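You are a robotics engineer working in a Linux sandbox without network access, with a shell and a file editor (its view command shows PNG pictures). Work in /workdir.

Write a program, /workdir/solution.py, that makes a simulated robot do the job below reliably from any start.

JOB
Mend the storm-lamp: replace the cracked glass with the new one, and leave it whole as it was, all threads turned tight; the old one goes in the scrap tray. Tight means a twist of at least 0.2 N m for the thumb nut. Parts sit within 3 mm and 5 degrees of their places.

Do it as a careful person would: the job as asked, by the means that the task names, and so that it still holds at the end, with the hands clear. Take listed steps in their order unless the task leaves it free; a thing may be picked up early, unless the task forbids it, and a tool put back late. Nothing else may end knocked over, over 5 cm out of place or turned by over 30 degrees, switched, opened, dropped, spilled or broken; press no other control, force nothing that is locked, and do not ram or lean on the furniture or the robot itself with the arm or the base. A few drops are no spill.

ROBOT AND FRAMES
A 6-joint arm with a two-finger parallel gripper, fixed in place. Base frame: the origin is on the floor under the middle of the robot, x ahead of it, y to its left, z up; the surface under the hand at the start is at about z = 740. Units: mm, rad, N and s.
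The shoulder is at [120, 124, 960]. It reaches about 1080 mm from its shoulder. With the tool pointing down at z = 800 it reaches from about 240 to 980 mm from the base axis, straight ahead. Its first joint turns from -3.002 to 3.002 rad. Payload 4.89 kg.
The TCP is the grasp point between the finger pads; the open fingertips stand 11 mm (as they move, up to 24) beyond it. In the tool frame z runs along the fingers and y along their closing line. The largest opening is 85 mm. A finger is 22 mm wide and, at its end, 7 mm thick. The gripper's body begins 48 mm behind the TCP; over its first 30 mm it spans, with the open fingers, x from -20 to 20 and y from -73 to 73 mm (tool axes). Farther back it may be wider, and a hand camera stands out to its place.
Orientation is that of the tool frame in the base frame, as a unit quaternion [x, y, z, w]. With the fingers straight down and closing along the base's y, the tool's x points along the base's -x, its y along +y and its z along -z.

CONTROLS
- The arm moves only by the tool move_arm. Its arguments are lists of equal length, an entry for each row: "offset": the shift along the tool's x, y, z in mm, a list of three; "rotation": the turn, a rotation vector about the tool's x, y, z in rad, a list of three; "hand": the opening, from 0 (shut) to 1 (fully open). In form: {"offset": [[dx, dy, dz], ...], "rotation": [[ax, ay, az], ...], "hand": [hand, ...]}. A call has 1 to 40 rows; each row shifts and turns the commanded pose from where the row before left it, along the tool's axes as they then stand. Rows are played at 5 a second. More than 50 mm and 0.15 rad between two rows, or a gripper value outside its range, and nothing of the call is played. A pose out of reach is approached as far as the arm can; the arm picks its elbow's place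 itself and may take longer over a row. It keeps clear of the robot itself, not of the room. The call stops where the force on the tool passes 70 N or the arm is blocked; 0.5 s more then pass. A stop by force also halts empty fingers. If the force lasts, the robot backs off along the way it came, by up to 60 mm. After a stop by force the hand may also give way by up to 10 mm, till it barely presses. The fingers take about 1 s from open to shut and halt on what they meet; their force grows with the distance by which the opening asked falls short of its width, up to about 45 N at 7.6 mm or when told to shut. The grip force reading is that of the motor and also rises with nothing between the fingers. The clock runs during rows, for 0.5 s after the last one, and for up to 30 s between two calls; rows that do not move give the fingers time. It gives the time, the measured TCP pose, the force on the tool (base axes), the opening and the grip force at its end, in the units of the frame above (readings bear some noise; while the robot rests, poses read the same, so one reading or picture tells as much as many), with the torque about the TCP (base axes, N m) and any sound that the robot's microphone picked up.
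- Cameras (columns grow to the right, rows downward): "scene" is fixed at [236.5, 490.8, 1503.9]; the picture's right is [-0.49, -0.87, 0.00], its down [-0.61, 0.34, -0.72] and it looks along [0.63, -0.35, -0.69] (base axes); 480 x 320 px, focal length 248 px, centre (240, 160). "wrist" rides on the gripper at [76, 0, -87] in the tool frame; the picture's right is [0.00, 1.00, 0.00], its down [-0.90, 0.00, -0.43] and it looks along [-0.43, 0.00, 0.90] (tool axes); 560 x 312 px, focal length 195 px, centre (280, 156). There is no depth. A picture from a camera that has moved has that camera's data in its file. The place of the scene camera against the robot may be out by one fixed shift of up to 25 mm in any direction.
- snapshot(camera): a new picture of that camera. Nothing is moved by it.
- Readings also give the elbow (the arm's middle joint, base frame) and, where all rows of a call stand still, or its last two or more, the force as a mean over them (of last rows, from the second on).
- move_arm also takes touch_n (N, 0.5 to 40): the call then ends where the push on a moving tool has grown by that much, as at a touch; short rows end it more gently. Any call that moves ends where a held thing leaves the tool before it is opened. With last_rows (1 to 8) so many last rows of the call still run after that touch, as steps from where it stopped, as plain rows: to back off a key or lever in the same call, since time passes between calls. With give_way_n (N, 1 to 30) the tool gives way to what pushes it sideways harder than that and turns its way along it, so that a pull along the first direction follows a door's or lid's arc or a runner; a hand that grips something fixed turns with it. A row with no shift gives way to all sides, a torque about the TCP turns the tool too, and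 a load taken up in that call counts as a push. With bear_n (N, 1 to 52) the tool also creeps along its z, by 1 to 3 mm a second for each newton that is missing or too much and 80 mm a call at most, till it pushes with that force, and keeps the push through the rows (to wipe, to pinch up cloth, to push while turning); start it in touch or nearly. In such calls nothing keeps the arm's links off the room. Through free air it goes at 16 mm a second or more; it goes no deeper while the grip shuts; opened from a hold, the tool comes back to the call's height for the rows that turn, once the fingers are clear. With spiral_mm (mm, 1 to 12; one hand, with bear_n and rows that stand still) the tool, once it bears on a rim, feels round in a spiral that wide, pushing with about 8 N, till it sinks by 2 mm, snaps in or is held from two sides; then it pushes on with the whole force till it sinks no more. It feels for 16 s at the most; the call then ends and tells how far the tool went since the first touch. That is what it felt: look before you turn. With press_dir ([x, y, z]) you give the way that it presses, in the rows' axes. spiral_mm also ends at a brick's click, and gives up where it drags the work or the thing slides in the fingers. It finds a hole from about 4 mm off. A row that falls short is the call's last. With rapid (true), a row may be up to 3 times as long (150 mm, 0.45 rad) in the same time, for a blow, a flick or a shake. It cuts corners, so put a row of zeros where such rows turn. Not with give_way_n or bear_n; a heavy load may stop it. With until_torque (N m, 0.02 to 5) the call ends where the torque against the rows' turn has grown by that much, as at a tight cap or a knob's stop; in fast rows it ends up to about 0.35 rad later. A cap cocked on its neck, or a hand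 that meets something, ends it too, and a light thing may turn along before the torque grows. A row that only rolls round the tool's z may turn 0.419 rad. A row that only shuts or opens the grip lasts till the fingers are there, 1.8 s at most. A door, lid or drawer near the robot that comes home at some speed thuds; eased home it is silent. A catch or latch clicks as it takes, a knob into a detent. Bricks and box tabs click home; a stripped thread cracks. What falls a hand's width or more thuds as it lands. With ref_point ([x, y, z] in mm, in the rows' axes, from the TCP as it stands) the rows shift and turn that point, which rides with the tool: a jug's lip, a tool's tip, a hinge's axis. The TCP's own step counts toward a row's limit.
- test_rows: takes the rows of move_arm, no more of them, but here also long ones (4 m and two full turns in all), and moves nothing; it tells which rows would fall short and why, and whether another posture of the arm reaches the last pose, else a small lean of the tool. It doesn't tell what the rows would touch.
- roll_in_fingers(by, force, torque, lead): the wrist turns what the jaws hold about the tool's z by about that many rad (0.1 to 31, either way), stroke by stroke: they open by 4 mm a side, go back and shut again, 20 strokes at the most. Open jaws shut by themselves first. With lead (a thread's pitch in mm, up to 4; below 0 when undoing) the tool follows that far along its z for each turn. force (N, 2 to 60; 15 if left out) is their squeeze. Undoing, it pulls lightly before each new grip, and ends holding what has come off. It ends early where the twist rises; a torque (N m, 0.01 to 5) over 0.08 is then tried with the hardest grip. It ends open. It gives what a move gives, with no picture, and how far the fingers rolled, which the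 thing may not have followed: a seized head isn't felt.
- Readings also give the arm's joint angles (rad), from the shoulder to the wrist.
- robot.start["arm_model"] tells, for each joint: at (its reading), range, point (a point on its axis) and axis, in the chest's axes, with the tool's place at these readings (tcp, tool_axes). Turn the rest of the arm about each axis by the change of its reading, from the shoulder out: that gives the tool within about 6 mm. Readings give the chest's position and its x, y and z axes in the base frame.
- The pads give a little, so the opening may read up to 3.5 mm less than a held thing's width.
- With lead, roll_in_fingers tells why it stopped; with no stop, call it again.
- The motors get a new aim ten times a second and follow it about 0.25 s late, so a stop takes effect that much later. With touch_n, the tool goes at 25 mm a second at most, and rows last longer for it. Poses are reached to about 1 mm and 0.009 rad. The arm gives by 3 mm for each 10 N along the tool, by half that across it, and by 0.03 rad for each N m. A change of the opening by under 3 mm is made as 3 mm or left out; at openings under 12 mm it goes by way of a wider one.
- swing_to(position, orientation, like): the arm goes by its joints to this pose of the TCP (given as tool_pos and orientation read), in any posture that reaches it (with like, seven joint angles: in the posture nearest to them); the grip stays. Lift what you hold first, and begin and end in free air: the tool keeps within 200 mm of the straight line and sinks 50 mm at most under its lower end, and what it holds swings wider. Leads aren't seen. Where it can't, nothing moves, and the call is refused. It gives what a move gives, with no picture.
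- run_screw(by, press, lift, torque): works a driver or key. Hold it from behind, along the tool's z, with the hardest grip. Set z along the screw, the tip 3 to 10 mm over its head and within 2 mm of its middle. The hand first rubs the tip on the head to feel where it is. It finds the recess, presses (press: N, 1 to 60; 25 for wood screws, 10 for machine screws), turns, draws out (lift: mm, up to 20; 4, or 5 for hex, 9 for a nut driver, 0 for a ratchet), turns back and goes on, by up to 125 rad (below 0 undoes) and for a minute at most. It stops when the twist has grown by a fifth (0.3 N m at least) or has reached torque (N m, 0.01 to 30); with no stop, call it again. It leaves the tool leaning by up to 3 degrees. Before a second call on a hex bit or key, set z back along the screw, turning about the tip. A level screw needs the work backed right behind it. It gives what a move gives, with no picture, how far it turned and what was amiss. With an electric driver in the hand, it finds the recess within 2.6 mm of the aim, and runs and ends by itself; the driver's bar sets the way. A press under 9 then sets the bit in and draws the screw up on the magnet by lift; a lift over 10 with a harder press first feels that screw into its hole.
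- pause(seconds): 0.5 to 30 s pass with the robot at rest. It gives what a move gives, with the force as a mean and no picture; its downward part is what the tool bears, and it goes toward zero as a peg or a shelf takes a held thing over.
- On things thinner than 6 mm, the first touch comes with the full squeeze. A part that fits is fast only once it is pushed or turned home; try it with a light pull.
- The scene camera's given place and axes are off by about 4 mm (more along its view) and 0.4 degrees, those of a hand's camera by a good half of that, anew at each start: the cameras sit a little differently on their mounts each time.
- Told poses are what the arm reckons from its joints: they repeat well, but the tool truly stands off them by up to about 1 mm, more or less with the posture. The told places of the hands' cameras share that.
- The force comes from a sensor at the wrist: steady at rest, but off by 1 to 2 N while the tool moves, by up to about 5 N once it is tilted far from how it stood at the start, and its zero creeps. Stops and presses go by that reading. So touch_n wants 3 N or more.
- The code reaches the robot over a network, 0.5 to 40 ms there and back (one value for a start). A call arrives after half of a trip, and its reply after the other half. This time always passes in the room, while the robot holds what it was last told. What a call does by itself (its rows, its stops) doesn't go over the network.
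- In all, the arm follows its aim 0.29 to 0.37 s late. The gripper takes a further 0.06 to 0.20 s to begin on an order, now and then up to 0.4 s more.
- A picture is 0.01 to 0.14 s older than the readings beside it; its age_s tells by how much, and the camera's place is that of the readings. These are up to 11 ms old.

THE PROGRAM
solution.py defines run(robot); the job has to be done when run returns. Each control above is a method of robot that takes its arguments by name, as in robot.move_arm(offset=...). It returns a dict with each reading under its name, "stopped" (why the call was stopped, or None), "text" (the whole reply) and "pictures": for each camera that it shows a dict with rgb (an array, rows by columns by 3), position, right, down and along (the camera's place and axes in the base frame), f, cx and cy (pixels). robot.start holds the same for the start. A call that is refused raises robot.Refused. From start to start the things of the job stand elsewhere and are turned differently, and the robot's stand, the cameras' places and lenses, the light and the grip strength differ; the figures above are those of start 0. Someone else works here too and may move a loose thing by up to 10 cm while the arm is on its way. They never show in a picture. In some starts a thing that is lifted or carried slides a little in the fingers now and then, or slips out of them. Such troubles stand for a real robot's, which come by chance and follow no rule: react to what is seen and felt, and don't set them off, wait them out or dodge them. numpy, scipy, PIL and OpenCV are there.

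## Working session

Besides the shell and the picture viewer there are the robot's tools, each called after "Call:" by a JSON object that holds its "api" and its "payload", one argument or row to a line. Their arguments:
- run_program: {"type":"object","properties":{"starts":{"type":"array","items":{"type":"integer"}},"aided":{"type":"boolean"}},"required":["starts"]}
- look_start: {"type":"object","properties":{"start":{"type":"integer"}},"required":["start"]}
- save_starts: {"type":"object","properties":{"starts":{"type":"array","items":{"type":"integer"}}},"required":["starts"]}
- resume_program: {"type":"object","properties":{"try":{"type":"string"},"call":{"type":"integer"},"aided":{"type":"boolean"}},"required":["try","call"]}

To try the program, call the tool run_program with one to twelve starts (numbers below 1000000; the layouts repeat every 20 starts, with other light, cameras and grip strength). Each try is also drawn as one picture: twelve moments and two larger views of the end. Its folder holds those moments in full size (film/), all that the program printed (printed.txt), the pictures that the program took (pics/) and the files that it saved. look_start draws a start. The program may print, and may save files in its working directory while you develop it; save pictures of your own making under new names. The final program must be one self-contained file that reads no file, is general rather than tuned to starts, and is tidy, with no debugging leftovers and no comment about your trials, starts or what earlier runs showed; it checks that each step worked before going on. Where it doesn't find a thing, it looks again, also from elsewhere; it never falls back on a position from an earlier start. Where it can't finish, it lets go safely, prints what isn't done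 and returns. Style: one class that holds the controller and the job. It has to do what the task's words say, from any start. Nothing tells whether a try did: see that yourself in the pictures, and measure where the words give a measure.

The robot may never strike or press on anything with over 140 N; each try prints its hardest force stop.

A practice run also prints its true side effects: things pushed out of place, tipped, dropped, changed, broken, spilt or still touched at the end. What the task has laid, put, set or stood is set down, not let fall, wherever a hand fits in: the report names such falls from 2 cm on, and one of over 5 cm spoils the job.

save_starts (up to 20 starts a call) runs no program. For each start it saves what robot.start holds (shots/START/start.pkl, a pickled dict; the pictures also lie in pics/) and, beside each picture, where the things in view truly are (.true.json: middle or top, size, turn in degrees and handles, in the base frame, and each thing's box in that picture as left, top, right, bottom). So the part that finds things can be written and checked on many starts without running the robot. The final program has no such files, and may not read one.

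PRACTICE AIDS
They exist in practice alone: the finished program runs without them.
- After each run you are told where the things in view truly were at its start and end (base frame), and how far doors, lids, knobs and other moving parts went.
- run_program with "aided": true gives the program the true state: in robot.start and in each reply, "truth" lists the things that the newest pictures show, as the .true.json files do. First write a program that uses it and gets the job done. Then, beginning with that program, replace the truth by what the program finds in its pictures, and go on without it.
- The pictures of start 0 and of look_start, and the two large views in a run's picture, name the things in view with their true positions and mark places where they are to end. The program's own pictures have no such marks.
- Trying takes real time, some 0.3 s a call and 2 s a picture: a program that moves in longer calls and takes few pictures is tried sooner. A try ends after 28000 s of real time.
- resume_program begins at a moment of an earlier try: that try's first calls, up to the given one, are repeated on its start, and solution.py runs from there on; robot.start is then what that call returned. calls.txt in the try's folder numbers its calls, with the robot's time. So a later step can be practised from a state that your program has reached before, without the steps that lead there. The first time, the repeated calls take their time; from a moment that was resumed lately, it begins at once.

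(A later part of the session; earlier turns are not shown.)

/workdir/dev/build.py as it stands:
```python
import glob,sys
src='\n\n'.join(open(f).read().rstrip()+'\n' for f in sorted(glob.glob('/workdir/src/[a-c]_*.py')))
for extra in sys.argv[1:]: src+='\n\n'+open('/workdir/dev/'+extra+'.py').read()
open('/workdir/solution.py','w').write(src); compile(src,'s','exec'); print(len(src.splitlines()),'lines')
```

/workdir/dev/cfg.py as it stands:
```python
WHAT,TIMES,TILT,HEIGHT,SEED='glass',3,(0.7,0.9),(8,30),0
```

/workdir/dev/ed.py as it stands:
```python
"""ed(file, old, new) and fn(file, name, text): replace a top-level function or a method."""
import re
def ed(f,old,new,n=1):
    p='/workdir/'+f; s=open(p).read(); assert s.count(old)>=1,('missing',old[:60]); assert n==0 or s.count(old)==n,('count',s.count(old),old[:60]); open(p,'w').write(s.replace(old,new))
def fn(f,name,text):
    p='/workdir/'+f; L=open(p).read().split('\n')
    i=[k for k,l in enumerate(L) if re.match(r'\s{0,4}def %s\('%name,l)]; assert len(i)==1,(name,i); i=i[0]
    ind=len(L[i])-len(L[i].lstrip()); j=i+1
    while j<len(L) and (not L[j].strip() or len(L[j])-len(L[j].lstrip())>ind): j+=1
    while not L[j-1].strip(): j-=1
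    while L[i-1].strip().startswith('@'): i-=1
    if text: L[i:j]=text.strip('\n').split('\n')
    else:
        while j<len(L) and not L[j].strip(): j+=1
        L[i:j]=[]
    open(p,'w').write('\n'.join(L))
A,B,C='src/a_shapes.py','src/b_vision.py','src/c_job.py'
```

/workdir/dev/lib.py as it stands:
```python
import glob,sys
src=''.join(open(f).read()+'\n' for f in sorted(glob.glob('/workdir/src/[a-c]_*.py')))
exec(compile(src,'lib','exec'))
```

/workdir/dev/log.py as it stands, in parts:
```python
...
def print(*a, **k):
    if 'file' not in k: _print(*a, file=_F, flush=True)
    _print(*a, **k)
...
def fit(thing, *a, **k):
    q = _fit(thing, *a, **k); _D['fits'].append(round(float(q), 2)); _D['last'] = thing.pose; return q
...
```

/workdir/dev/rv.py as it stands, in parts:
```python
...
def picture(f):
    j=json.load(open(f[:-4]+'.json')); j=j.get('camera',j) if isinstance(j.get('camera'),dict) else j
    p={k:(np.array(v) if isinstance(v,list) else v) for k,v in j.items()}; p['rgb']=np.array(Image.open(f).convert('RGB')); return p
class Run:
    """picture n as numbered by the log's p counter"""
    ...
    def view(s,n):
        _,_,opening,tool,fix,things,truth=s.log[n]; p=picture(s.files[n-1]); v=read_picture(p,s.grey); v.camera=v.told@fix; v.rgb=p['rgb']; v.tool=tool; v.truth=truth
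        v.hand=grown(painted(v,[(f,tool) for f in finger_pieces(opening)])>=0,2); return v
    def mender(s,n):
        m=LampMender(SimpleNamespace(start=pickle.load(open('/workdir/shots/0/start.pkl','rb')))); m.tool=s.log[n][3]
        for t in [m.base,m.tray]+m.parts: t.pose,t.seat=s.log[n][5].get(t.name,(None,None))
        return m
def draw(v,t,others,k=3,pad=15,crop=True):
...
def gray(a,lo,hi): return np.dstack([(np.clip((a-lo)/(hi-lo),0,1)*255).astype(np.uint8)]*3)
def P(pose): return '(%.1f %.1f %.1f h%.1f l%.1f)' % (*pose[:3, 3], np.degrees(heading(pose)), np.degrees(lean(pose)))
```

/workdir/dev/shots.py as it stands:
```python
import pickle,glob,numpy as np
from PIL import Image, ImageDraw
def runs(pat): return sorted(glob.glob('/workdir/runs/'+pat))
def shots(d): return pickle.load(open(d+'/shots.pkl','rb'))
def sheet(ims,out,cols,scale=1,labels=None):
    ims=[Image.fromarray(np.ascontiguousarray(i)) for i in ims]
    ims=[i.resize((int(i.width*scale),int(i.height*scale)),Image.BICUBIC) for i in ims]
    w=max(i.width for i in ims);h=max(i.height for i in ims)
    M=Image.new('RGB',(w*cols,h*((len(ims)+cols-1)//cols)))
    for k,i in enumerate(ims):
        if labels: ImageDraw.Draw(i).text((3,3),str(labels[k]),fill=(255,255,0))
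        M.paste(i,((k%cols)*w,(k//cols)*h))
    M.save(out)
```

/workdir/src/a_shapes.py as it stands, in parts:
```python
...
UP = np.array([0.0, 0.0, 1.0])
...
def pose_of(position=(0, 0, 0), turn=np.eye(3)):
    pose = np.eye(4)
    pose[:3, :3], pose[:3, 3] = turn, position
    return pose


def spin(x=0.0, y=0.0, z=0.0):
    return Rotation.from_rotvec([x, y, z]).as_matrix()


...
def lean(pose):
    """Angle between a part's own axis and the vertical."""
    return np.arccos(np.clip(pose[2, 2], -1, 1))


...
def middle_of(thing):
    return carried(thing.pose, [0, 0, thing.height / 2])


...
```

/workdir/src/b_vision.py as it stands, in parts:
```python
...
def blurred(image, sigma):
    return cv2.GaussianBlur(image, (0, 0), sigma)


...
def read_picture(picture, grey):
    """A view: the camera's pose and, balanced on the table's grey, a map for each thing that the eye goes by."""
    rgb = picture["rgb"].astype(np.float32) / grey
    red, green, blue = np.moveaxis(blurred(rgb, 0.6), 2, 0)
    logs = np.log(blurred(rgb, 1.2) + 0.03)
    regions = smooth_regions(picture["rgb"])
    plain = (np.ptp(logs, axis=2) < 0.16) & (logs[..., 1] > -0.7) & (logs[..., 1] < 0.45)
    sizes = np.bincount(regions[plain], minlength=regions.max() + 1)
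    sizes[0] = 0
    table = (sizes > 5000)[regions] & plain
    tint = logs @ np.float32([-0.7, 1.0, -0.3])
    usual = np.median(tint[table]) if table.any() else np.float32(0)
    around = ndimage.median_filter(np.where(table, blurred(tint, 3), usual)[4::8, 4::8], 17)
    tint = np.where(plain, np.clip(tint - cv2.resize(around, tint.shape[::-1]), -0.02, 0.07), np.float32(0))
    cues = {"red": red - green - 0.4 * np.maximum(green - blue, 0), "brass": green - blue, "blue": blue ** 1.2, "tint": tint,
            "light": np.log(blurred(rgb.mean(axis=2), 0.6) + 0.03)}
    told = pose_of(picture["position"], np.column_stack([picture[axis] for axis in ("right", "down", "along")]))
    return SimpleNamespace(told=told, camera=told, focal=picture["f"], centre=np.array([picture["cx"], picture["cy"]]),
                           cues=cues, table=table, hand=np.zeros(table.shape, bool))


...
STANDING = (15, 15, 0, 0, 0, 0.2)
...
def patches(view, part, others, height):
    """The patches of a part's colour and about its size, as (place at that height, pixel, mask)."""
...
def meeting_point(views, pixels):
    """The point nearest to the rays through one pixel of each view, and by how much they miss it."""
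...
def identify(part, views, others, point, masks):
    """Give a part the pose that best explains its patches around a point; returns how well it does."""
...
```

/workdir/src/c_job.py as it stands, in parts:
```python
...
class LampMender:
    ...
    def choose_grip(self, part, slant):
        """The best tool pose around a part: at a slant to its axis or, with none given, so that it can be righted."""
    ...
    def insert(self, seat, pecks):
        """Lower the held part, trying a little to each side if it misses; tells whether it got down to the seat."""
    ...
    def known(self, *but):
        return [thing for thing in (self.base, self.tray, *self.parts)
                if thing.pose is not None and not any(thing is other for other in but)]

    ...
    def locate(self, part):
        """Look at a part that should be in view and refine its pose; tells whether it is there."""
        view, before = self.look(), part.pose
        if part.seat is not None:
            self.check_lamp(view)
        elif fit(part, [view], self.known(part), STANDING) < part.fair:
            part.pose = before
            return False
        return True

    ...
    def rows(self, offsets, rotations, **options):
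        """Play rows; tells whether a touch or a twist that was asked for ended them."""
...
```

```bash
cd /workdir && cat > dev/dl.sh <<'E'
#!/bin/bash
# short view of a drop test's logs
for d in runs/$1; do echo "== $d"; awk '/DROPPED/{f=1} f' $d/log.txt | grep -E "${2:-DROPPED|RIGHTED|FAILED|Setback|examine|choose_grip.*None|check_grasp|!!|failed| grip }" | sed -E 's/ c[0-9]+ / /; s/  +/ /g; s/\[([0-9.]+, ){4,}([0-9.]+, [0-9.]+)\]$/[..\2]/' | cut -c1-170; done
E
chmod +x dev/dl.sh; dev/dl.sh '018*'
```

```text
== runs/018_start0
 64 p14 DROPPED new glass 0.7168464690297087 20.227312785503084
 74 p17 examine new glass True at [653. -66.9 790. ] (612.3 -100.9 766.9 h-51.5 l89.8) err[-0.5 -1.2 -1. ] y126.0 t90 [..0.18, 0.18]
 74 p17 choose_grip new glass None (626.8 -90.2 766.9 h-143.6 l152.9) roll -1.18 in part (-0.0 0.0 82.0 h-4.7 l117.0) 
 84 p19 grip new glass o54.7 g42.8 F[0.7, -0.8, 1.3] 
 92 p20 check_grasp False (72.9 0.0 -36.6 h-169.8 l63.3) err[-0.6 0.6 -1.3] y68.0 t0 [..0.3, 0.69]
 100 p22 RIGHTED new glass (646.2 -40.4 740.0 h95.5 l0.0) err[ 0.2 -0.4 -0. ] y68.0 t0
 108 p24 grip new glass o55.2 g43.6 F[-0.1, 0.0, 0.5] 
 118 p24 DROPPED new glass 0.7711342198990195 25.621481204837696
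 128 p27 examine new glass True at [623.7 -82.6 790. ] (613.2 -71.7 740.0 h117.0 l0.0) err[ 0.2 -0.7 -0. ] y87.0 t0 [..0.77, 0.76]
 128 p28 RIGHTED new glass (613.2 -71.7 740.0 h117.0 l0.0) err[ 0.2 -0.7 -0. ] y87.0 t0
 137 p30 grip new glass o55.7 g43.8 F[-0.3, -0.3, 0.2] 
 147 p30 DROPPED new glass 0.75976009913961 13.829504571971794
 158 p33 examine new glass True at [ 585.4 -102.5 790. ] (576.1 -91.8 740.0 h65.7 l0.0) err[ 0.1 -0.8 -0. ] y18.0 t0 [..0.76, 0.75]
 158 p34 RIGHTED new glass (576.1 -91.8 740.0 h65.7 l0.0) err[ 0.1 -0.8 -0. ] y18.0 t0
== runs/018_start3
 64 p14 DROPPED new glass 0.7472389762685586 27.878494731522714
 74 p17 examine new glass True at [646.4 81.9 790. ] (626.3 77.4 740.0 h157.9 l0.0) err[ 0.3 -0.6 -0. ] y-148.0 t0 [..0.78, 0.78]
 74 p18 RIGHTED new glass (626.3 77.4 740.0 h157.9 l0.0) err[ 0.3 -0.6 -0. ] y-148.0 t0
 86 p20 grip new glass o55.6 g45.7 F[0.3, 0.2, 0.5] 
 97 p20 DROPPED new glass 0.8700140625849538 9.079139500652058
 109 p23 examine new glass False at [630.8 51. 790. ] (630.8 51.0 740.0 h0.0 l0.0) err[16.8 -7. 22. ] y156.0 t90 
 118 p25 examine new glass False at [594.2 67.2 790. ] (594.2 67.2 740.0 h0.0 l0.0) err[-19.8 9.2 22. ] y156.0 t90 [..0.17, 0.17]
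Setback (right the new glass): the new glass is nowhere in sight.
 153 p34 examine new glass True at [612.2 57.6 790. ] (634.5 103.4 767.2 h156.8 l89.9) err[ 0.2 -0.3 -0.7] y156.0 t90 [..0.2, 0.19]
 153 p34 choose_grip new glass None (601.2 28.5 767.4 h-114.0 l153.2) roll -1.56 in part (-0.0 -0.0 82.0 h10.4 l117.0) 
 165 p36 grip new glass o54.4 g45.4 F[-0.4, 0.6, 1.9] 
 173 p37 check_grasp True (72.1 0.3 -37.3 h157.8 l63.3) err[0. 0.6 0. ] y112.0 t0 [..0.3, 0.71]
 173 p38 check_grasp False (72.1 0.4 -37.3 h157.8 l63.3) err[0.1 0.6 0. ] y112.0 t0 [..0.31, 0.88]
 181 p40 RIGHTED new glass (600.2 44.2 740.0 h102.3 l0.0) err[ 0.2 0.2 -0. ] y112.0 t0
 193 p42 grip new glass o55.6 g45.6 F[-0.3, -0.4, 0.5] 
 203 p42 DROPPED new glass 0.7559825245397981 23.211358610188462
 214 p45 examine new glass True at [659.8 29.2 790. ] (638.1 31.6 740.0 h163.7 l0.0) err[ 0.1 -0.4 -0. ] y165.0 t0 [..0.76, 0.76]
 214 p46 RIGHTED new glass (638.1 31.6 740.0 h163.7 l0.0) err[ 0.1 -0.4 -0. ] y165.0 t0
== runs/018_start6
 59 p14 DROPPED new glass 0.8981572928055804 8.152580514753932
 69 p17 examine new glass True at [643.3 167.9 790. ] (597.1 188.7 766.2 h-118.6 l89.8) err[ 0.5 0.7 -1.6] y60.0 t90 [..0.19, 0.21]
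 69 p17 choose_grip new glass None (612.8 179.7 766.3 h150.1 l152.9) roll 0.68 in part (0.0 0.0 82.0 h-7.8 l117.0) 
 81 p19 grip new glass o55.2 g38.0 F[1.2, 0.3, 0.5] 
 89 p20 check_grasp False (72.9 0.5 -38.7 h-163.7 l62.9) err[-0.7 2.6 -2.9] y58.0 t1 [..0.29, 0.65]
 96 p22 RIGHTED new glass (643.9 133.6 740.0 h125.1 l0.0) err[-0.1 1.6 0. ] y60.0 t0
 110 p24 grip new glass o55.5 g37.8 F[-0.2, 0.3, -0.1] 
 120 p24 DROPPED new glass 0.7099402588703797 17.687878976206
 130 p27 examine new glass True at [633.8 94.2 790. ] (622.1 102.9 740.0 h36.1 l0.0) err[ 0.1 -0.1 -0. ] y15.0 t0 [..0.83, 0.83]
 130 p28 RIGHTED new glass (622.1 102.9 740.0 h36.1 l0.0) err[ 0.1 -0.1 -0. ] y15.0 t0
 138 p30 grip new glass o55.2 g38.3 F[-1.1, 0.6, 0.3] 
 149 p30 DROPPED new glass 0.8814835220890579 14.332555685581752
 161 p33 examine new glass True at [569.1 95.3 790. ] (583.4 47.0 766.4 h-166.4 l89.6) err[ 0.5 -0.2 -1.2] y17.0 t90 [..0.18, 0.19]
 161 p33 choose_grip new glass None (559.1 125.3 767.0 h107.2 l153.4) roll 1.45 in part (0.0 0.0 82.0 h-6.5 l117.0) 
 177 p37 examine new glass True at [566.3 96.5 790. ] (583.1 47.1 766.7 h19.3 l89.7) err[ 0.2 -0.1 -1. ] y17.0 t90 [..0.21, 0.23]
 177 p37 choose_grip new glass None (558.7 125.4 767.2 h107.3 l153.3) roll 1.46 in part (0.0 0.0 82.0 h8.6 l117.0) 
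 194 p41 examine new glass True at [568.2 95.9 790. ] (554.0 143.0 766.0 h-2.6 l89.4) err[ 0.5 0.1 -1.5] y17.0 t90 [..0.21, 0.18]
 194 p41 choose_grip new glass None (577.7 64.5 766.8 h-73.2 l153.6) roll -2.23 in part (0.0 0.0 82.0 h-1.7 l117.0) 
 204 p43 grip new glass o54.8 g37.9 F[-0.9, -0.2, 0.0] 
 211 p44 check_grasp True (72.7 -0.2 -35.7 h-176.1 l64.0) err[ 0.2 -0.2 -0.3] y10.0 t179 [..0.28, 0.48]
 215 p45 check_grasp False (72.9 -0.0 -35.7 h-176.1 l64.0) err[-0.7 -0.5 -0.9] y-35.0 t179 [..0.29, 0.74]
 223 p47 RIGHTED new glass (549.0 145.6 740.0 h-130.0 l0.0) err[-1. -0.4 -0. ] y-34.0 t180
```

```bash
cd /workdir && grep -n "locate" runs/018_start6/log.txt | tail -8 | cut -c1-160; cat > /tmp/a.py <<'E'
exec(open('/workdir/dev/rv.py').read())
r=Run('018_start3'); rows=[]
for n in (21,22,24):
    v=r.view(n); rows.append(np.hstack([v.rgb,gray(v.cues['tint'],-0.02,0.06)]))
r=Run('018_start6'); v=r.view(34); rows.append(np.hstack([v.rgb,gray(v.cues['tint'],-0.02,0.06)]))
Image.fromarray(np.vstack(rows)).save('/tmp/o.png')
E
python /tmp/a.py
```

```text
34:  108 c65 p24  locate new glass True (643.4 133.5 740.0 h120.6 l0.0) err[-0.6  1.5 -0. ] y60.0 t0 [0.63]
43:  133 c81 p29  locate new glass True (621.7 102.8 740.0 h38.5 l0.0) err[-0.3 -0.2 -0. ] y15.0 t0 [0.8]
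45:  136 c83 p30  locate new glass True (621.3 102.9 740.0 h37.2 l0.0) err[-0.7 -0.1 -0. ] y15.0 t0 [0.75]
53:  166 c98 p34  locate new glass False (583.4 47.0 766.4 h-166.4 l89.6) err[ 0.5 -0.2 -1.2] y17.0 t90 [0.36]
57:  183 c106 p38  locate new glass False (583.1 47.1 766.7 h19.3 l89.7) err[ 0.2 -0.1 -1. ] y17.0 t90 [0.39]
61:  197 c114 p42  locate new glass True (553.0 144.4 766.0 h-2.1 l89.4) err[-0.2  1.7 -1.5] y17.0 t90 [0.58]
63:  202 c117 p43  locate new glass True (552.9 144.4 766.0 h-2.4 l89.4) err[-0.6  1.6 -1.5] y17.0 t90 [0.47]
70:  223 c129 p46   locate new glass True (549.0 145.6 740.0 h-130.0 l0.0) err[-1.  -0.4 -0. ] y-34.0 t180 [0.82]
```

View /tmp/o.png

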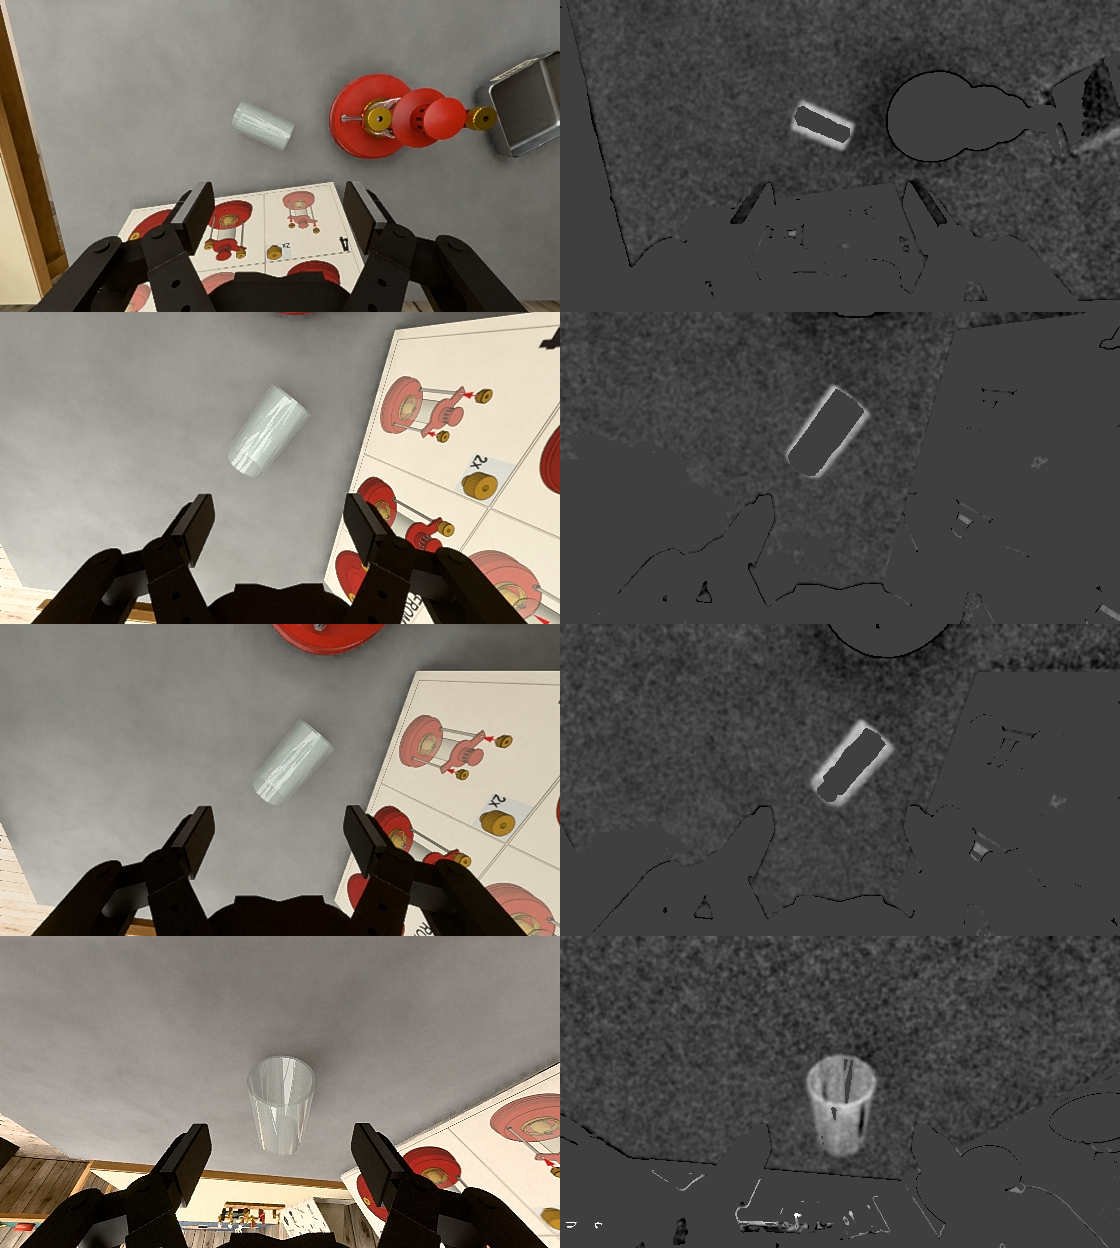

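```bash
cd /workdir && cat > /tmp/e.py <<'E'
import sys; sys.path.insert(0,'dev')
from ed import *
ed(B,'''    plain = (np.ptp(logs, axis=2) < 0.16) & (logs[..., 1] > -0.7) & (logs[..., 1] < 0.45)
''','''    greyish = (np.ptp(logs, axis=2) < 0.16) & (logs[..., 1] > -0.7) & (picture["rgb"].max(axis=2) < 250)
    plain = greyish & (logs[..., 1] < 0.45)
''')
ed(B,"tint = np.where(plain, np.clip(","tint = np.where(greyish, np.clip(")
ed(B,'''    cues = {"red": red - green - 0.4 * np.maximum(green - blue, 0), "brass": green - blue, "blue": blue ** 1.2, "tint": tint,
            "light": np.log(blurred(rgb.mean(axis=2), 0.6) + 0.03)}''','''    cues = {"red": red - green - 0.4 * np.maximum(green - blue, 0), "brass": green - blue, "blue": blue ** 1.2,
            "tint": tint, "light": np.log(blurred(rgb.mean(axis=2), 0.6) + 0.03)}''')
ed(C,"elif fit(part, [view], self.known(part), STANDING) < part.fair:","elif fit(part, [view], self.known(part), STANDING) < part.fair * (1 if lean(before) < 0.1 else 0.7):")
E
python /tmp/e.py; cat > /tmp/a.py <<'E'
exec(open('/workdir/dev/rv.py').read())
r=Run('018_start3'); rows=[]
for a,b,place in ((22,23,[630.8,51,790]),(24,25,[594.2,67.2,790])):
    m=r.mender(a); part=m.new_glass; others=m.known(part); views=[r.view(a),r.view(b)]
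    for pair in product(*[patches(v,part,others,790) for v in views]):
        point,miss=meeting_point(views,[p for _,p,_ in pair]); print(point,miss)
        if miss<15: print('  ',identify(part,views,others,point,[k for _,_,k in pair]),P(part.pose),middle_of(part))
for n in (21,22):
    v=r.view(n); rows.append(np.hstack([v.rgb,gray(v.cues['tint'],-0.02,0.06)]))
Image.fromarray(np.vstack(rows)).save('/tmp/o.png')
r=Run('018_start6')
for n in (34,38,42,43):
    m=r.mender(n); print(fit(m.new_glass,[r.view(n)],m.known(m.new_glass),STANDING),middle_of(m.new_glass))
E
python /tmp/a.py
```

```text
[613.04  57.01 763.37] 0.25420880177233723
   0.6003898635477583 (593.9 12.0 767.4 h-24.5 l90.2) [614.   57.8 767.3]
[614.36  56.19 763.46] 0.2091975147880918
   0.5967741935483871 (594.2 12.0 767.3 h-24.9 l90.1) [614.46  57.7  767.17]
0.3659217877094972 [570.57  91.32 766.8 ]
0.39106145251396646 [570.48  91.76 767.  ]
0.5766016713091922 [567.76  96.68 766.48]
0.46928327645051193 [567.39  96.57 766.48]
```

View /tmp/o.png

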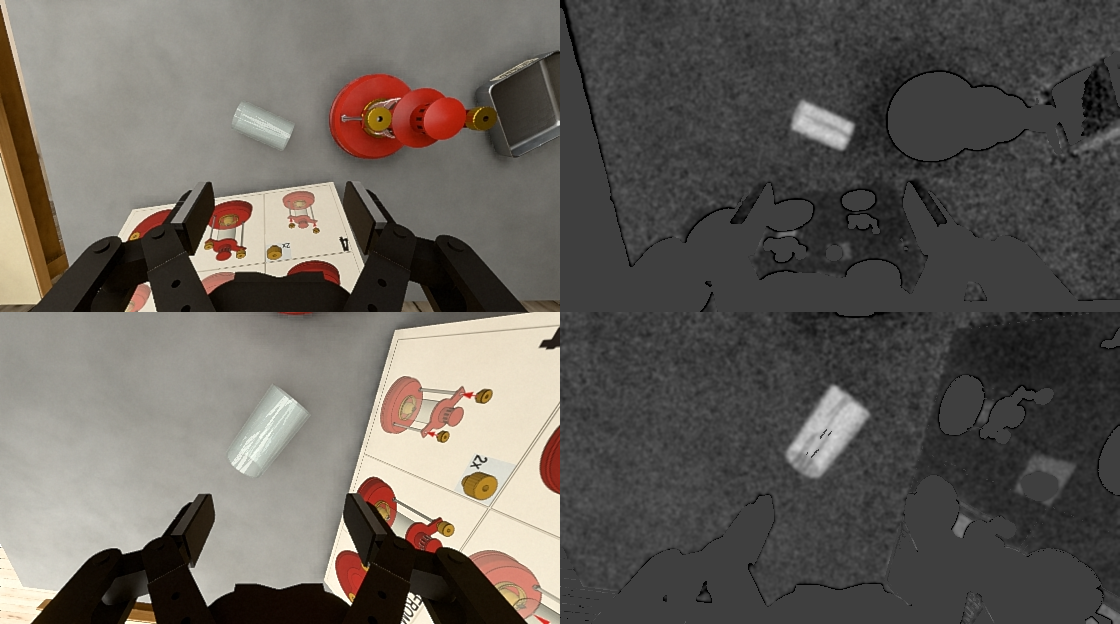

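```bash
cd /workdir && echo "WHAT,TIMES,TILT,HEIGHT,SEED='nut',5,(0.3,0.9),(30,70),0" > dev/cfg.py
python dev/build.py log drop cfg
```

```text
1526 lines
```

Call:
{"api": "run_program", "payload": {
  "starts": [11,12,13],
  "aided": true
}}

```text
start 11: the program ran to its end; ended at 502 s after 333 calls; force stops 0; side effects: none; picture: runs/019_start11/film.png
truly, at the start (base frame, mm): new glass middle [593.0, 180.0, 790.0], turned 94.0 degrees; storm-lamp hood middle [600.0, 310.0, 899.0], turned -90.0 degrees; thumb nut middle [600.0, 370.0, 893.0], turned -90.0 degrees; thumb nut middle [600.0, 250.0, 893.0], turned -90.0 degrees; cracked glass middle [600.0, 310.0, 830.0], turned -90.0 degrees; scrap tray top [721.0, 546.0, 744.0], turned -111.0 degrees
truly, at the end (base frame, mm): new glass middle [593.0, 180.0, 790.0], turned 94.0 degrees; storm-lamp hood middle [600.0, 310.0, 899.0], turned -90.0 degrees; thumb nut middle [600.0, 370.0, 893.0], turned -90.0 degrees; thumb nut middle [442.0, 188.0, 749.0], turned -45.0 degrees; cracked glass middle [600.0, 310.0, 830.0], turned -90.0 degrees; scrap tray top [721.0, 546.0, 744.0], turned -111.0 degrees; storm-lamp base middle [600.0, 310.0, 818.0], turned -90.0 degrees

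start 12: the program ran to its end; ended at 634 s after 464 calls; force stops 0; side effects: none; picture: runs/019_start12/film.png
truly, at the start (base frame, mm): new glass middle [670.0, -24.0, 790.0], turned -90.0 degrees; storm-lamp hood middle [600.0, 260.0, 899.0], turned -90.0 degrees; thumb nut middle [600.0, 320.0, 893.0], turned -90.0 degrees; thumb nut middle [600.0, 200.0, 893.0], turned -90.0 degrees; cracked glass middle [600.0, 260.0, 830.0], turned -90.0 degrees; scrap tray top [535.0, 524.0, 744.0], turned -85.0 degrees
truly, at the end (base frame, mm): new glass middle [670.0, -24.0, 790.0], turned -90.0 degrees; storm-lamp hood middle [600.0, 260.0, 899.0], turned -90.0 degrees; thumb nut middle [600.0, 320.0, 893.0], turned -90.0 degrees; thumb nut middle [534.0, 69.0, 749.0], turned 173.0 degrees; cracked glass middle [600.0, 260.0, 830.0], turned -90.0 degrees; scrap tray top [535.0, 524.0, 744.0], turned -85.0 degrees; storm-lamp base middle [600.0, 260.0, 818.0], turned -90.0 degrees; leaflet middle [856.0, 90.0, 873.0], turned -100.0 degrees
drop failed the first nut does not stay in one place
drop failed the first nut does not stay in one place

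start 13: the program ran to its end; ended at 702 s after 450 calls; force stops 0; side effects: none; picture: runs/019_start13/film.png
truly, at the start (base frame, mm): new glass middle [760.0, 93.0, 790.0], turned 126.0 degrees; storm-lamp hood middle [700.0, 260.0, 899.0], turned -90.0 degrees; thumb nut middle [700.0, 320.0, 893.0], turned -90.0 degrees; thumb nut middle [700.0, 200.0, 893.0], turned -90.0 degrees; cracked glass middle [700.0, 260.0, 830.0], turned -90.0 degrees; scrap tray top [616.0, 489.0, 744.0], turned -88.0 degrees; storm-lamp base middle [700.0, 260.0, 818.0], turned -90.0 degrees
truly, at the end (base frame, mm): new glass middle [760.0, 93.0, 790.0], turned 126.0 degrees; storm-lamp hood middle [700.0, 260.0, 899.0], turned -90.0 degrees; thumb nut middle [700.0, 320.0, 893.0], turned -90.0 degrees; thumb nut middle [496.0, 77.0, 749.0], turned -95.0 degrees; cracked glass middle [700.0, 260.0, 830.0], turned -90.0 degrees; scrap tray top [616.0, 489.0, 744.0], turned -88.0 degrees; storm-lamp base middle [700.0, 260.0, 818.0], turned -90.0 degrees; scrap tray middle [616.0, 489.0, 755.0], turned -88.0 degrees
Setback (right the first nut): the first nut is nowhere in sight.
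Setback (right the first nut): the first nut is nowhere in sight.
Setback (right the first nut): the first nut is nowhere in sight.
Setback (right the first nut): the first nut is nowhere in sight.
Setback (right the first nut): the first nut is nowhere in sight.
Setback (right the first nut): the first nut is nowhere in sight.
drop failed the first nut does not stay in one place
```

```bash
cd /workdir && dev/dl.sh '019*' 'DROPPED|FAILED|Setback|examine|choose_grip.*None|!!|failed'
```

```text
== runs/019_start11
 158 p21 DROPPED first nut 0.8730692070998032 66.6234038708962
 170 p24 examine first nut True at [418.3 246.8 749. ] (428.7 243.8 754.7 h50.9 l91.3) err[-1.1 0. 0.5] y76.0 t90 [..0.51, 0.49]
 170 p24 choose_grip first nut None (415.1 247.2 769.8 h165.8 l174.6) roll 0.57 in part (-15.4 -0.8 13.6 h2.8 l94.1) 
 206 p30 examine first nut True at [430.1 210.8 749. ] (429.3 210.9 740.0 h53.9 l0.0) err[-0.7 -0.1 0. ] y-6.0 t0 [..0.79, 0.79]
 224 p33 DROPPED first nut 0.6710040277833074 69.79302980091882
 236 p36 examine first nut True at [440.3 181.2 749. ] (433.9 187.8 745.5 h-52.8 l45.6) err[-1.5 0.3 0.8] y108.0 t45 [..0.57, 0.57]
 236 p36 choose_grip first nut None (437.0 184.8 769.0 h-43.7 l162.5) roll -2.11 in part (-13.7 -1.5 19.5 h6.4 l117.0) 
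 272 p44 examine first nut True at [435. 188.7 749. ] (434.5 189.1 740.0 h58.3 l0.0) err[-1.5 0.1 0. ] y46.0 t0 [..0.78, 0.78]
 294 p47 DROPPED first nut 0.888388039016786 31.54013806311781
 306 p50 examine first nut True at [425.8 214. 749. ] (435.6 215.7 745.4 h-157.9 l47.2) err[-0.9 0.5 0.5] y-137.0 t45 [..0.78, 0.79]
 306 p50 choose_grip first nut None (430.8 214.8 768.8 h-168.9 l164.1) roll 0.01 in part (-13.7 1.8 19.5 h-7.6 l117.0) 
 315 p52 choose_grip first nut None (431.3 212.5 768.8 h-176.1 l164.1) roll 0.11 in part (-13.7 1.8 19.5 h-7.6 l117.0) 
 354 p59 DROPPED first nut 0.7660958760930057 55.60383042395769
 365 p62 examine first nut True at [465.9 212.9 749. ] (454.2 214.5 754.4 h167.7 l90.6) err[-0.8 0.4 0.3] y82.0 t90 [..0.4, 0.41]
 365 p62 choose_grip first nut None (464.8 213.2 769.7 h-6.8 l173.2) roll -2.81 in part (-15.4 0.0 10.5 h179.9 l82.6) 
 402 p69 examine first nut True at [435.6 185. 749. ] (435.4 194.8 745.2 h-131.7 l45.5) err[-0.4 0.4 0.5] y18.0 t45 [..0.39, 0.4]
 402 p69 choose_grip first nut None (435.5 190.6 768.7 h-88.9 l162.5) roll -1.26 in part (-11.6 -7.5 19.5 h33.0 l117.0) 
 438 p77 examine first nut True at [434.1 194.3 749. ] (433.6 194.5 740.0 h149.4 l0.0) err[-1.4 0.5 0. ] y0.0 t0 [..0.75, 0.74]
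 454 p80 DROPPED first nut 0.38625406088253655 64.93545134808701
 465 p83 examine first nut True at [471.3 186.4 749. ] (464.0 192.0 745.5 h-34.0 l45.3) err[-0.9 0.2 0.8] y36.0 t45 [..0.6, 0.6]
 465 p83 choose_grip first nut None (467.3 189.5 769.0 h-36.6 l162.2) roll -2.26 in part (-13.8 0.4 19.5 h-1.8 l117.0) 
 502 p91 examine first nut True at [441.5 187.5 749. ] (440.7 188.1 740.0 h162.6 l0.0) err[-1.3 0.1 0. ] y-45.0 t0 [..0.79, 0.79]
== runs/019_start12
 198 p31 DROPPED first nut 0.5130171216498915 68.89078224481858
 209 p34 examine first nut True at [499.2 76.7 749. ] (500.6 88.1 753.3 h-2.7 l90.1) err[-0. 0.2 -0.7] y-4.0 t90 [..0.56, 0.55]
 209 p34 choose_grip first nut None (499.3 69.2 767.9 h-93.9 l152.9) roll -1.95 in part (-14.6 1.5 19.0 h-5.9 l117.0) 
 252 p42 examine first nut True at [497.6 83.9 749. ] (497.4 84.0 740.0 h10.8 l0.0) err[-0.6 0. 0. ] y-22.0 t0 [..0.7, 0.69]
 273 p47 DROPPED first nut 0.3714996878713066 65.38299123583641
 284 p50 examine first nut True at [507.1 125.8 749. ] (505.7 125.3 735.6 h-120.1 l7.5) err[-1.2 -1.2 -4.5] y-32.0 t180 [..0.51, 0.55]
 284 p50 choose_grip first nut None (504.5 125.8 765.8 h157.5 l178.3) roll 0.37 in part (0.7 -5.2 29.8 h-82.3 l174.3) 
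 317 p57 examine first nut True at [507.4 129.8 749. ] (507.7 130.9 759.5 h-119.0 l172.1) err[-0.6 -0.3 1.6] y-11.0 t180 [..0.55, 0.54]
 317 p57 choose_grip first nut None (507.2 125.7 767.9 h-96.9 l151.1) roll -1.77 in part (5.8 -2.4 -7.6 h-22.5 l36.8) 
 354 p64 examine first nut True at [498.8 80.9 749. ] (494.9 91.1 753.4 h-170.4 l90.2) err[ 0.3 -0.3 -0.6] y22.0 t90 [..0.57, 0.56]
 354 p64 choose_grip first nut None (502.2 73.4 767.9 h-67.6 l152.8) roll -2.36 in part (-14.6 -0.2 19.1 h0.9 l117.0) 
 393 p72 examine first nut True at [494.3 90.4 749. ] (493.7 90.1 740.0 h160.9 l0.0) err[-0.3 0.1 -0. ] y31.0 t0 [..0.67, 0.67]
drop failed the first nut does not stay in one place
 491 p106 DROPPED first nut 0.3969239034872019 66.44557721901572
 502 p109 examine first nut True at [542.8 76.2 749. ] (543.0 76.4 757.5 h-115.7 l177.6) err[-0.2 -0.3 -0.5] y-154.0 t180 [..0.41, 0.47]
 502 p109 choose_grip first nut None (539.3 80.4 766.5 h131.7 l145.7) roll 0.87 in part (-2.2 5.4 -8.7 h112.5 l36.8) 
 541 p115 examine first nut True at [534.8 81.6 749. ] (534.6 70.9 752.8 h174.2 l88.6) err[-0.4 -0.1 -0.9] y-180.0 t90 [..0.56, 0.55]
 541 p115 choose_grip first nut None (534.5 89.6 767.9 h90.4 l154.4) roll 1.70 in part (-14.3 3.2 19.0 h-12.7 l117.0) 
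 554 p117 choose_grip first nut None (534.9 89.5 767.9 h92.7 l154.4) roll 1.66 in part (-14.3 3.2 19.0 h-12.7 l117.0) 
 561 p119 choose_grip first nut None (535.2 89.6 767.9 h92.3 l154.4) roll 1.67 in part (-14.3 3.2 19.0 h-12.7 l117.0) 
drop failed the first nut does not stay in one place
== runs/019_start13
 175 p23 DROPPED first nut 0.42019934703242906 33.507299376434645
 189 p26 examine first nut True at [588. 117.4 749. ] (586.6 117.5 740.0 h101.4 l0.0) err[0.6 1.5 0. ] y140.0 t0 [..0.73, 0.73]
 206 p29 DROPPED first nut 0.6412396559707513 56.6201713563627
 219 p32 examine first nut True at [539.2 104.6 749. ] (539.2 104.6 757.9 h-117.8 l177.5) err[ 0.1 1.2 -0.1] y41.0 t180 [..0.52, 0.53]
 219 p32 choose_grip first nut None (536.6 99.7 766.8 h-117.6 l145.8) roll -1.44 in part (5.9 0.0 -8.7 h-0.0 l36.8) 
 254 p39 examine first nut True at [537.9 95.3 749. ] (538.5 105.1 755.3 h133.8 l95.2) err[0.3 0.2 0.5] y-1.0 t90 [..0.55, 0.55]
 254 p39 choose_grip first nut None (538.2 84.6 767.8 h-90.9 l147.8) roll -1.99 in part (-14.1 -1.3 19.3 h5.1 l117.0) 
 293 p47 examine first nut False at [534.6 105.9 749. ] (534.6 105.9 740.0 h0.0 l0.0) err[0.6 0.9 0. ] y-97.0 t0 [..0.65, 0.65]
 317 p54 examine first nut False at [ 971.9 -392.8 749. ] (971.9 -392.8 740.0 h0.0 l0.0) err[ 437.9 -497.8 0. ] y-97.0 t0 
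Setback (right the first nut): the first nut is nowhere in sight.
 337 p58 examine first nut False at [534.9 105.9 749. ] (534.9 105.9 740.0 h0.0 l0.0) err[0.9 0.9 0. ] y-97.0 t0 [..0.62, 0.62]
Setback (right the first nut): the first nut is nowhere in sight.
 371 p67 examine first nut False at [534.8 106.2 749. ] (534.8 106.2 740.0 h0.0 l0.0) err[0.8 1.2 0. ] y-97.0 t0 [..0.61, 0.62]
Setback (right the first nut): the first nut is nowhere in sight.
 406 p76 examine first nut False at [534.7 106. 749. ] (534.7 106.0 740.0 h0.0 l0.0) err[0.7 1. 0. ] y-97.0 t0 [..0.64, 0.64]
 434 p83 examine first nut False at [ 971.2 -391.6 749. ] (971.2 -391.6 740.0 h0.0 l0.0) err[ 437.2 -496.6 0. ] y-97.0 t0 
Setback (right the first nut): the first nut is nowhere in sight.
 456 p87 examine first nut True at [534.7 105.6 749. ] (534.1 105.7 740.0 h35.2 l0.0) err[0.1 0.7 0. ] y-97.0 t0 [..0.67, 0.66]
 473 p90 DROPPED first nut 0.8067846652228019 52.82093467064118
 485 p93 examine first nut True at [499.8 58.9 749. ] (491.9 66.9 753.6 h-86.5 l88.0) err[ 1. 0.4 -0.1] y51.0 t90 [..0.38, 0.38]
 485 p93 choose_grip first nut None (507.0 55.3 768.1 h-37.5 l155.0) roll -2.79 in part (-13.8 -0.6 19.5 h2.3 l117.0) 
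 524 p101 examine first nut True at [495.8 69. 749. ] (494.8 69.0 740.0 h69.9 l0.0) err[-0.2 1. -0. ] y23.0 t0 [..0.66, 0.66]
 542 p104 DROPPED first nut 0.6264183137795539 58.06139360083372
 555 p107 examine first nut True at [489.8 68.3 749. ] (488.5 77.9 745.0 h-69.5 l47.7) err[1.1 1.3 0. ] y-54.0 t45 [..0.58, 0.6]
 555 p107 choose_grip first nut None (489.0 72.8 768.4 h-84.8 l164.7) roll -1.66 in part (-13.6 2.5 19.5 h-10.4 l117.0) 
 590 p115 examine first nut False at [496.9 77.6 749. ] (496.9 77.6 740.0 h0.0 l0.0) err[0.9 0.6 0. ] y-95.0 t0 [..0.65, 0.64]
Setback (right the first nut): the first nut is nowhere in sight.
 625 p124 examine first nut False at [496.8 77.3 749. ] (496.8 77.3 740.0 h0.0 l0.0) err[0.8 0.3 0. ] y-95.0 t0 [..0.61, 0.62]
Setback (right the first nut): the first nut is nowhere in sight.
 658 p133 examine first nut True at [497. 77.6 749. ] (495.9 77.5 740.0 h3.3 l0.0) err[-0.1 0.5 -0. ] y-95.0 t0 [..0.67, 0.67]
drop failed the first nut does not stay in one place
```

```bash
cd /workdir && grep -h "locate first nut" runs/019_start12/log.txt | sed -E 's/ c[0-9]+ / /; s/  +/ /g; s/locate first nut//' | awk '$1>390 && $1<450' | cut -c1-120 | head -12; grep -h "locate first nut" runs/019_start13/log.txt | sed -E 's/ c[0-9]+ / /; s/  +/ /g; s/locate first nut//' | tail -7; cat > /tmp/a.py <<'E'
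exec(open('/workdir/dev/rv.py').read())
ims=[]
for run,ns in (('019_start13',(46,47,135,136)),('019_start12',(49,50,74,75))):
  r=Run(run)
  for n in ns:
    m=r.mender(n); v=r.view(n); part=m.nuts[0]
    t=min([t for t in v.truth if 'nut' in t['name']],key=lambda t:t['centre'][2]); c=np.array(t['centre'])
    part.pose=pose_of(c-9*UP) if t.get('tilt',0)<5 else pose_of(c+9*UP,spin(x=np.pi))
    q=fit(part,[v],m.known(part),STANDING); im=draw(v,part,m.known(part),k=6,pad=8)
    im=cv2.resize(im,(270,270)); cv2.putText(im,'%d q%.2f'%(n,q),(3,16),0,0.55,(255,255,255),1); ims.append(im)
Image.fromarray(np.vstack([np.hstack(ims[:4]),np.hstack(ims[4:])])).save('/tmp/o.png')
E
python /tmp/a.py
```

```text
 397 p74  True (493.6 90.2 740.0 h163.6 l0.0) err[-0.4 0.2 0. ] y31.0 t0 [0.89]
 402 p75  False (493.6 90.2 740.0 h163.6 l0.0) err[-0.4 0.2 0. ] y31.0 t0 [0.63]
 404 p76  True (493.7 90.3 740.0 h164.7 l0.0) err[-0.3 0.3 0. ] y31.0 t0 [0.89]
 408 p77  False (493.7 90.3 740.0 h164.7 l0.0) err[-0.3 0.3 0. ] y31.0 t0 [0.57]
 410 p78  True (493.5 90.2 740.0 h164.8 l0.0) err[-0.5 0.2 0. ] y31.0 t0 [0.84]
 414 p79  False (493.5 90.2 740.0 h164.8 l0.0) err[-0.5 0.2 0. ] y31.0 t0 [0.61]
 415 p80  True (493.9 90.1 740.0 h166.6 l0.0) err[-0.1 0.1 0. ] y31.0 t0 [0.93]
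 417 p81  False (493.9 90.1 740.0 h166.6 l0.0) err[-0.1 0.1 0. ] y31.0 t0 [0.54]
 420 p82  True (493.5 90.4 740.0 h167.6 l0.0) err[-0.5 0.4 0. ] y31.0 t0 [0.88]
 422 p83  False (493.5 90.4 740.0 h167.6 l0.0) err[-0.5 0.4 0. ] y31.0 t0 [0.62]
 424 p84  True (493.8 90.0 740.0 h167.5 l0.0) err[-0.2 0. 0. ] y31.0 t0 [0.8]
 427 p85  False (493.8 90.0 740.0 h167.5 l0.0) err[-0.2 0. 0. ] y31.0 t0 [0.6]
 684 p144  False (496.1 77.6 740.0 h0.1 l0.0) err[ 0.1 0.6 -0. ] y-95.0 t0 [0.61]
 687 p145  True (495.9 77.6 740.0 h-0.9 l0.0) err[-0.1 0.6 -0. ] y-95.0 t0 [0.91]
 689 p146  False (495.9 77.6 740.0 h-0.9 l0.0) err[-0.1 0.6 -0. ] y-95.0 t0 [0.49]
 691 p147  True (496.0 77.6 740.0 h-2.8 l0.0) err[ 0. 0.6 -0. ] y-95.0 t0 [0.98]
 694 p148  False (496.0 77.6 740.0 h-2.8 l0.0) err[ 0. 0.6 -0. ] y-95.0 t0 [0.64]
 696 p149  True (496.0 77.7 740.0 h-2.6 l0.0) err[ 0. 0.7 -0. ] y-95.0 t0 [0.92]
 698 p150  False (496.0 77.7 740.0 h-2.6 l0.0) err[ 0. 0.7 -0. ] y-95.0 t0 [0.53]
```

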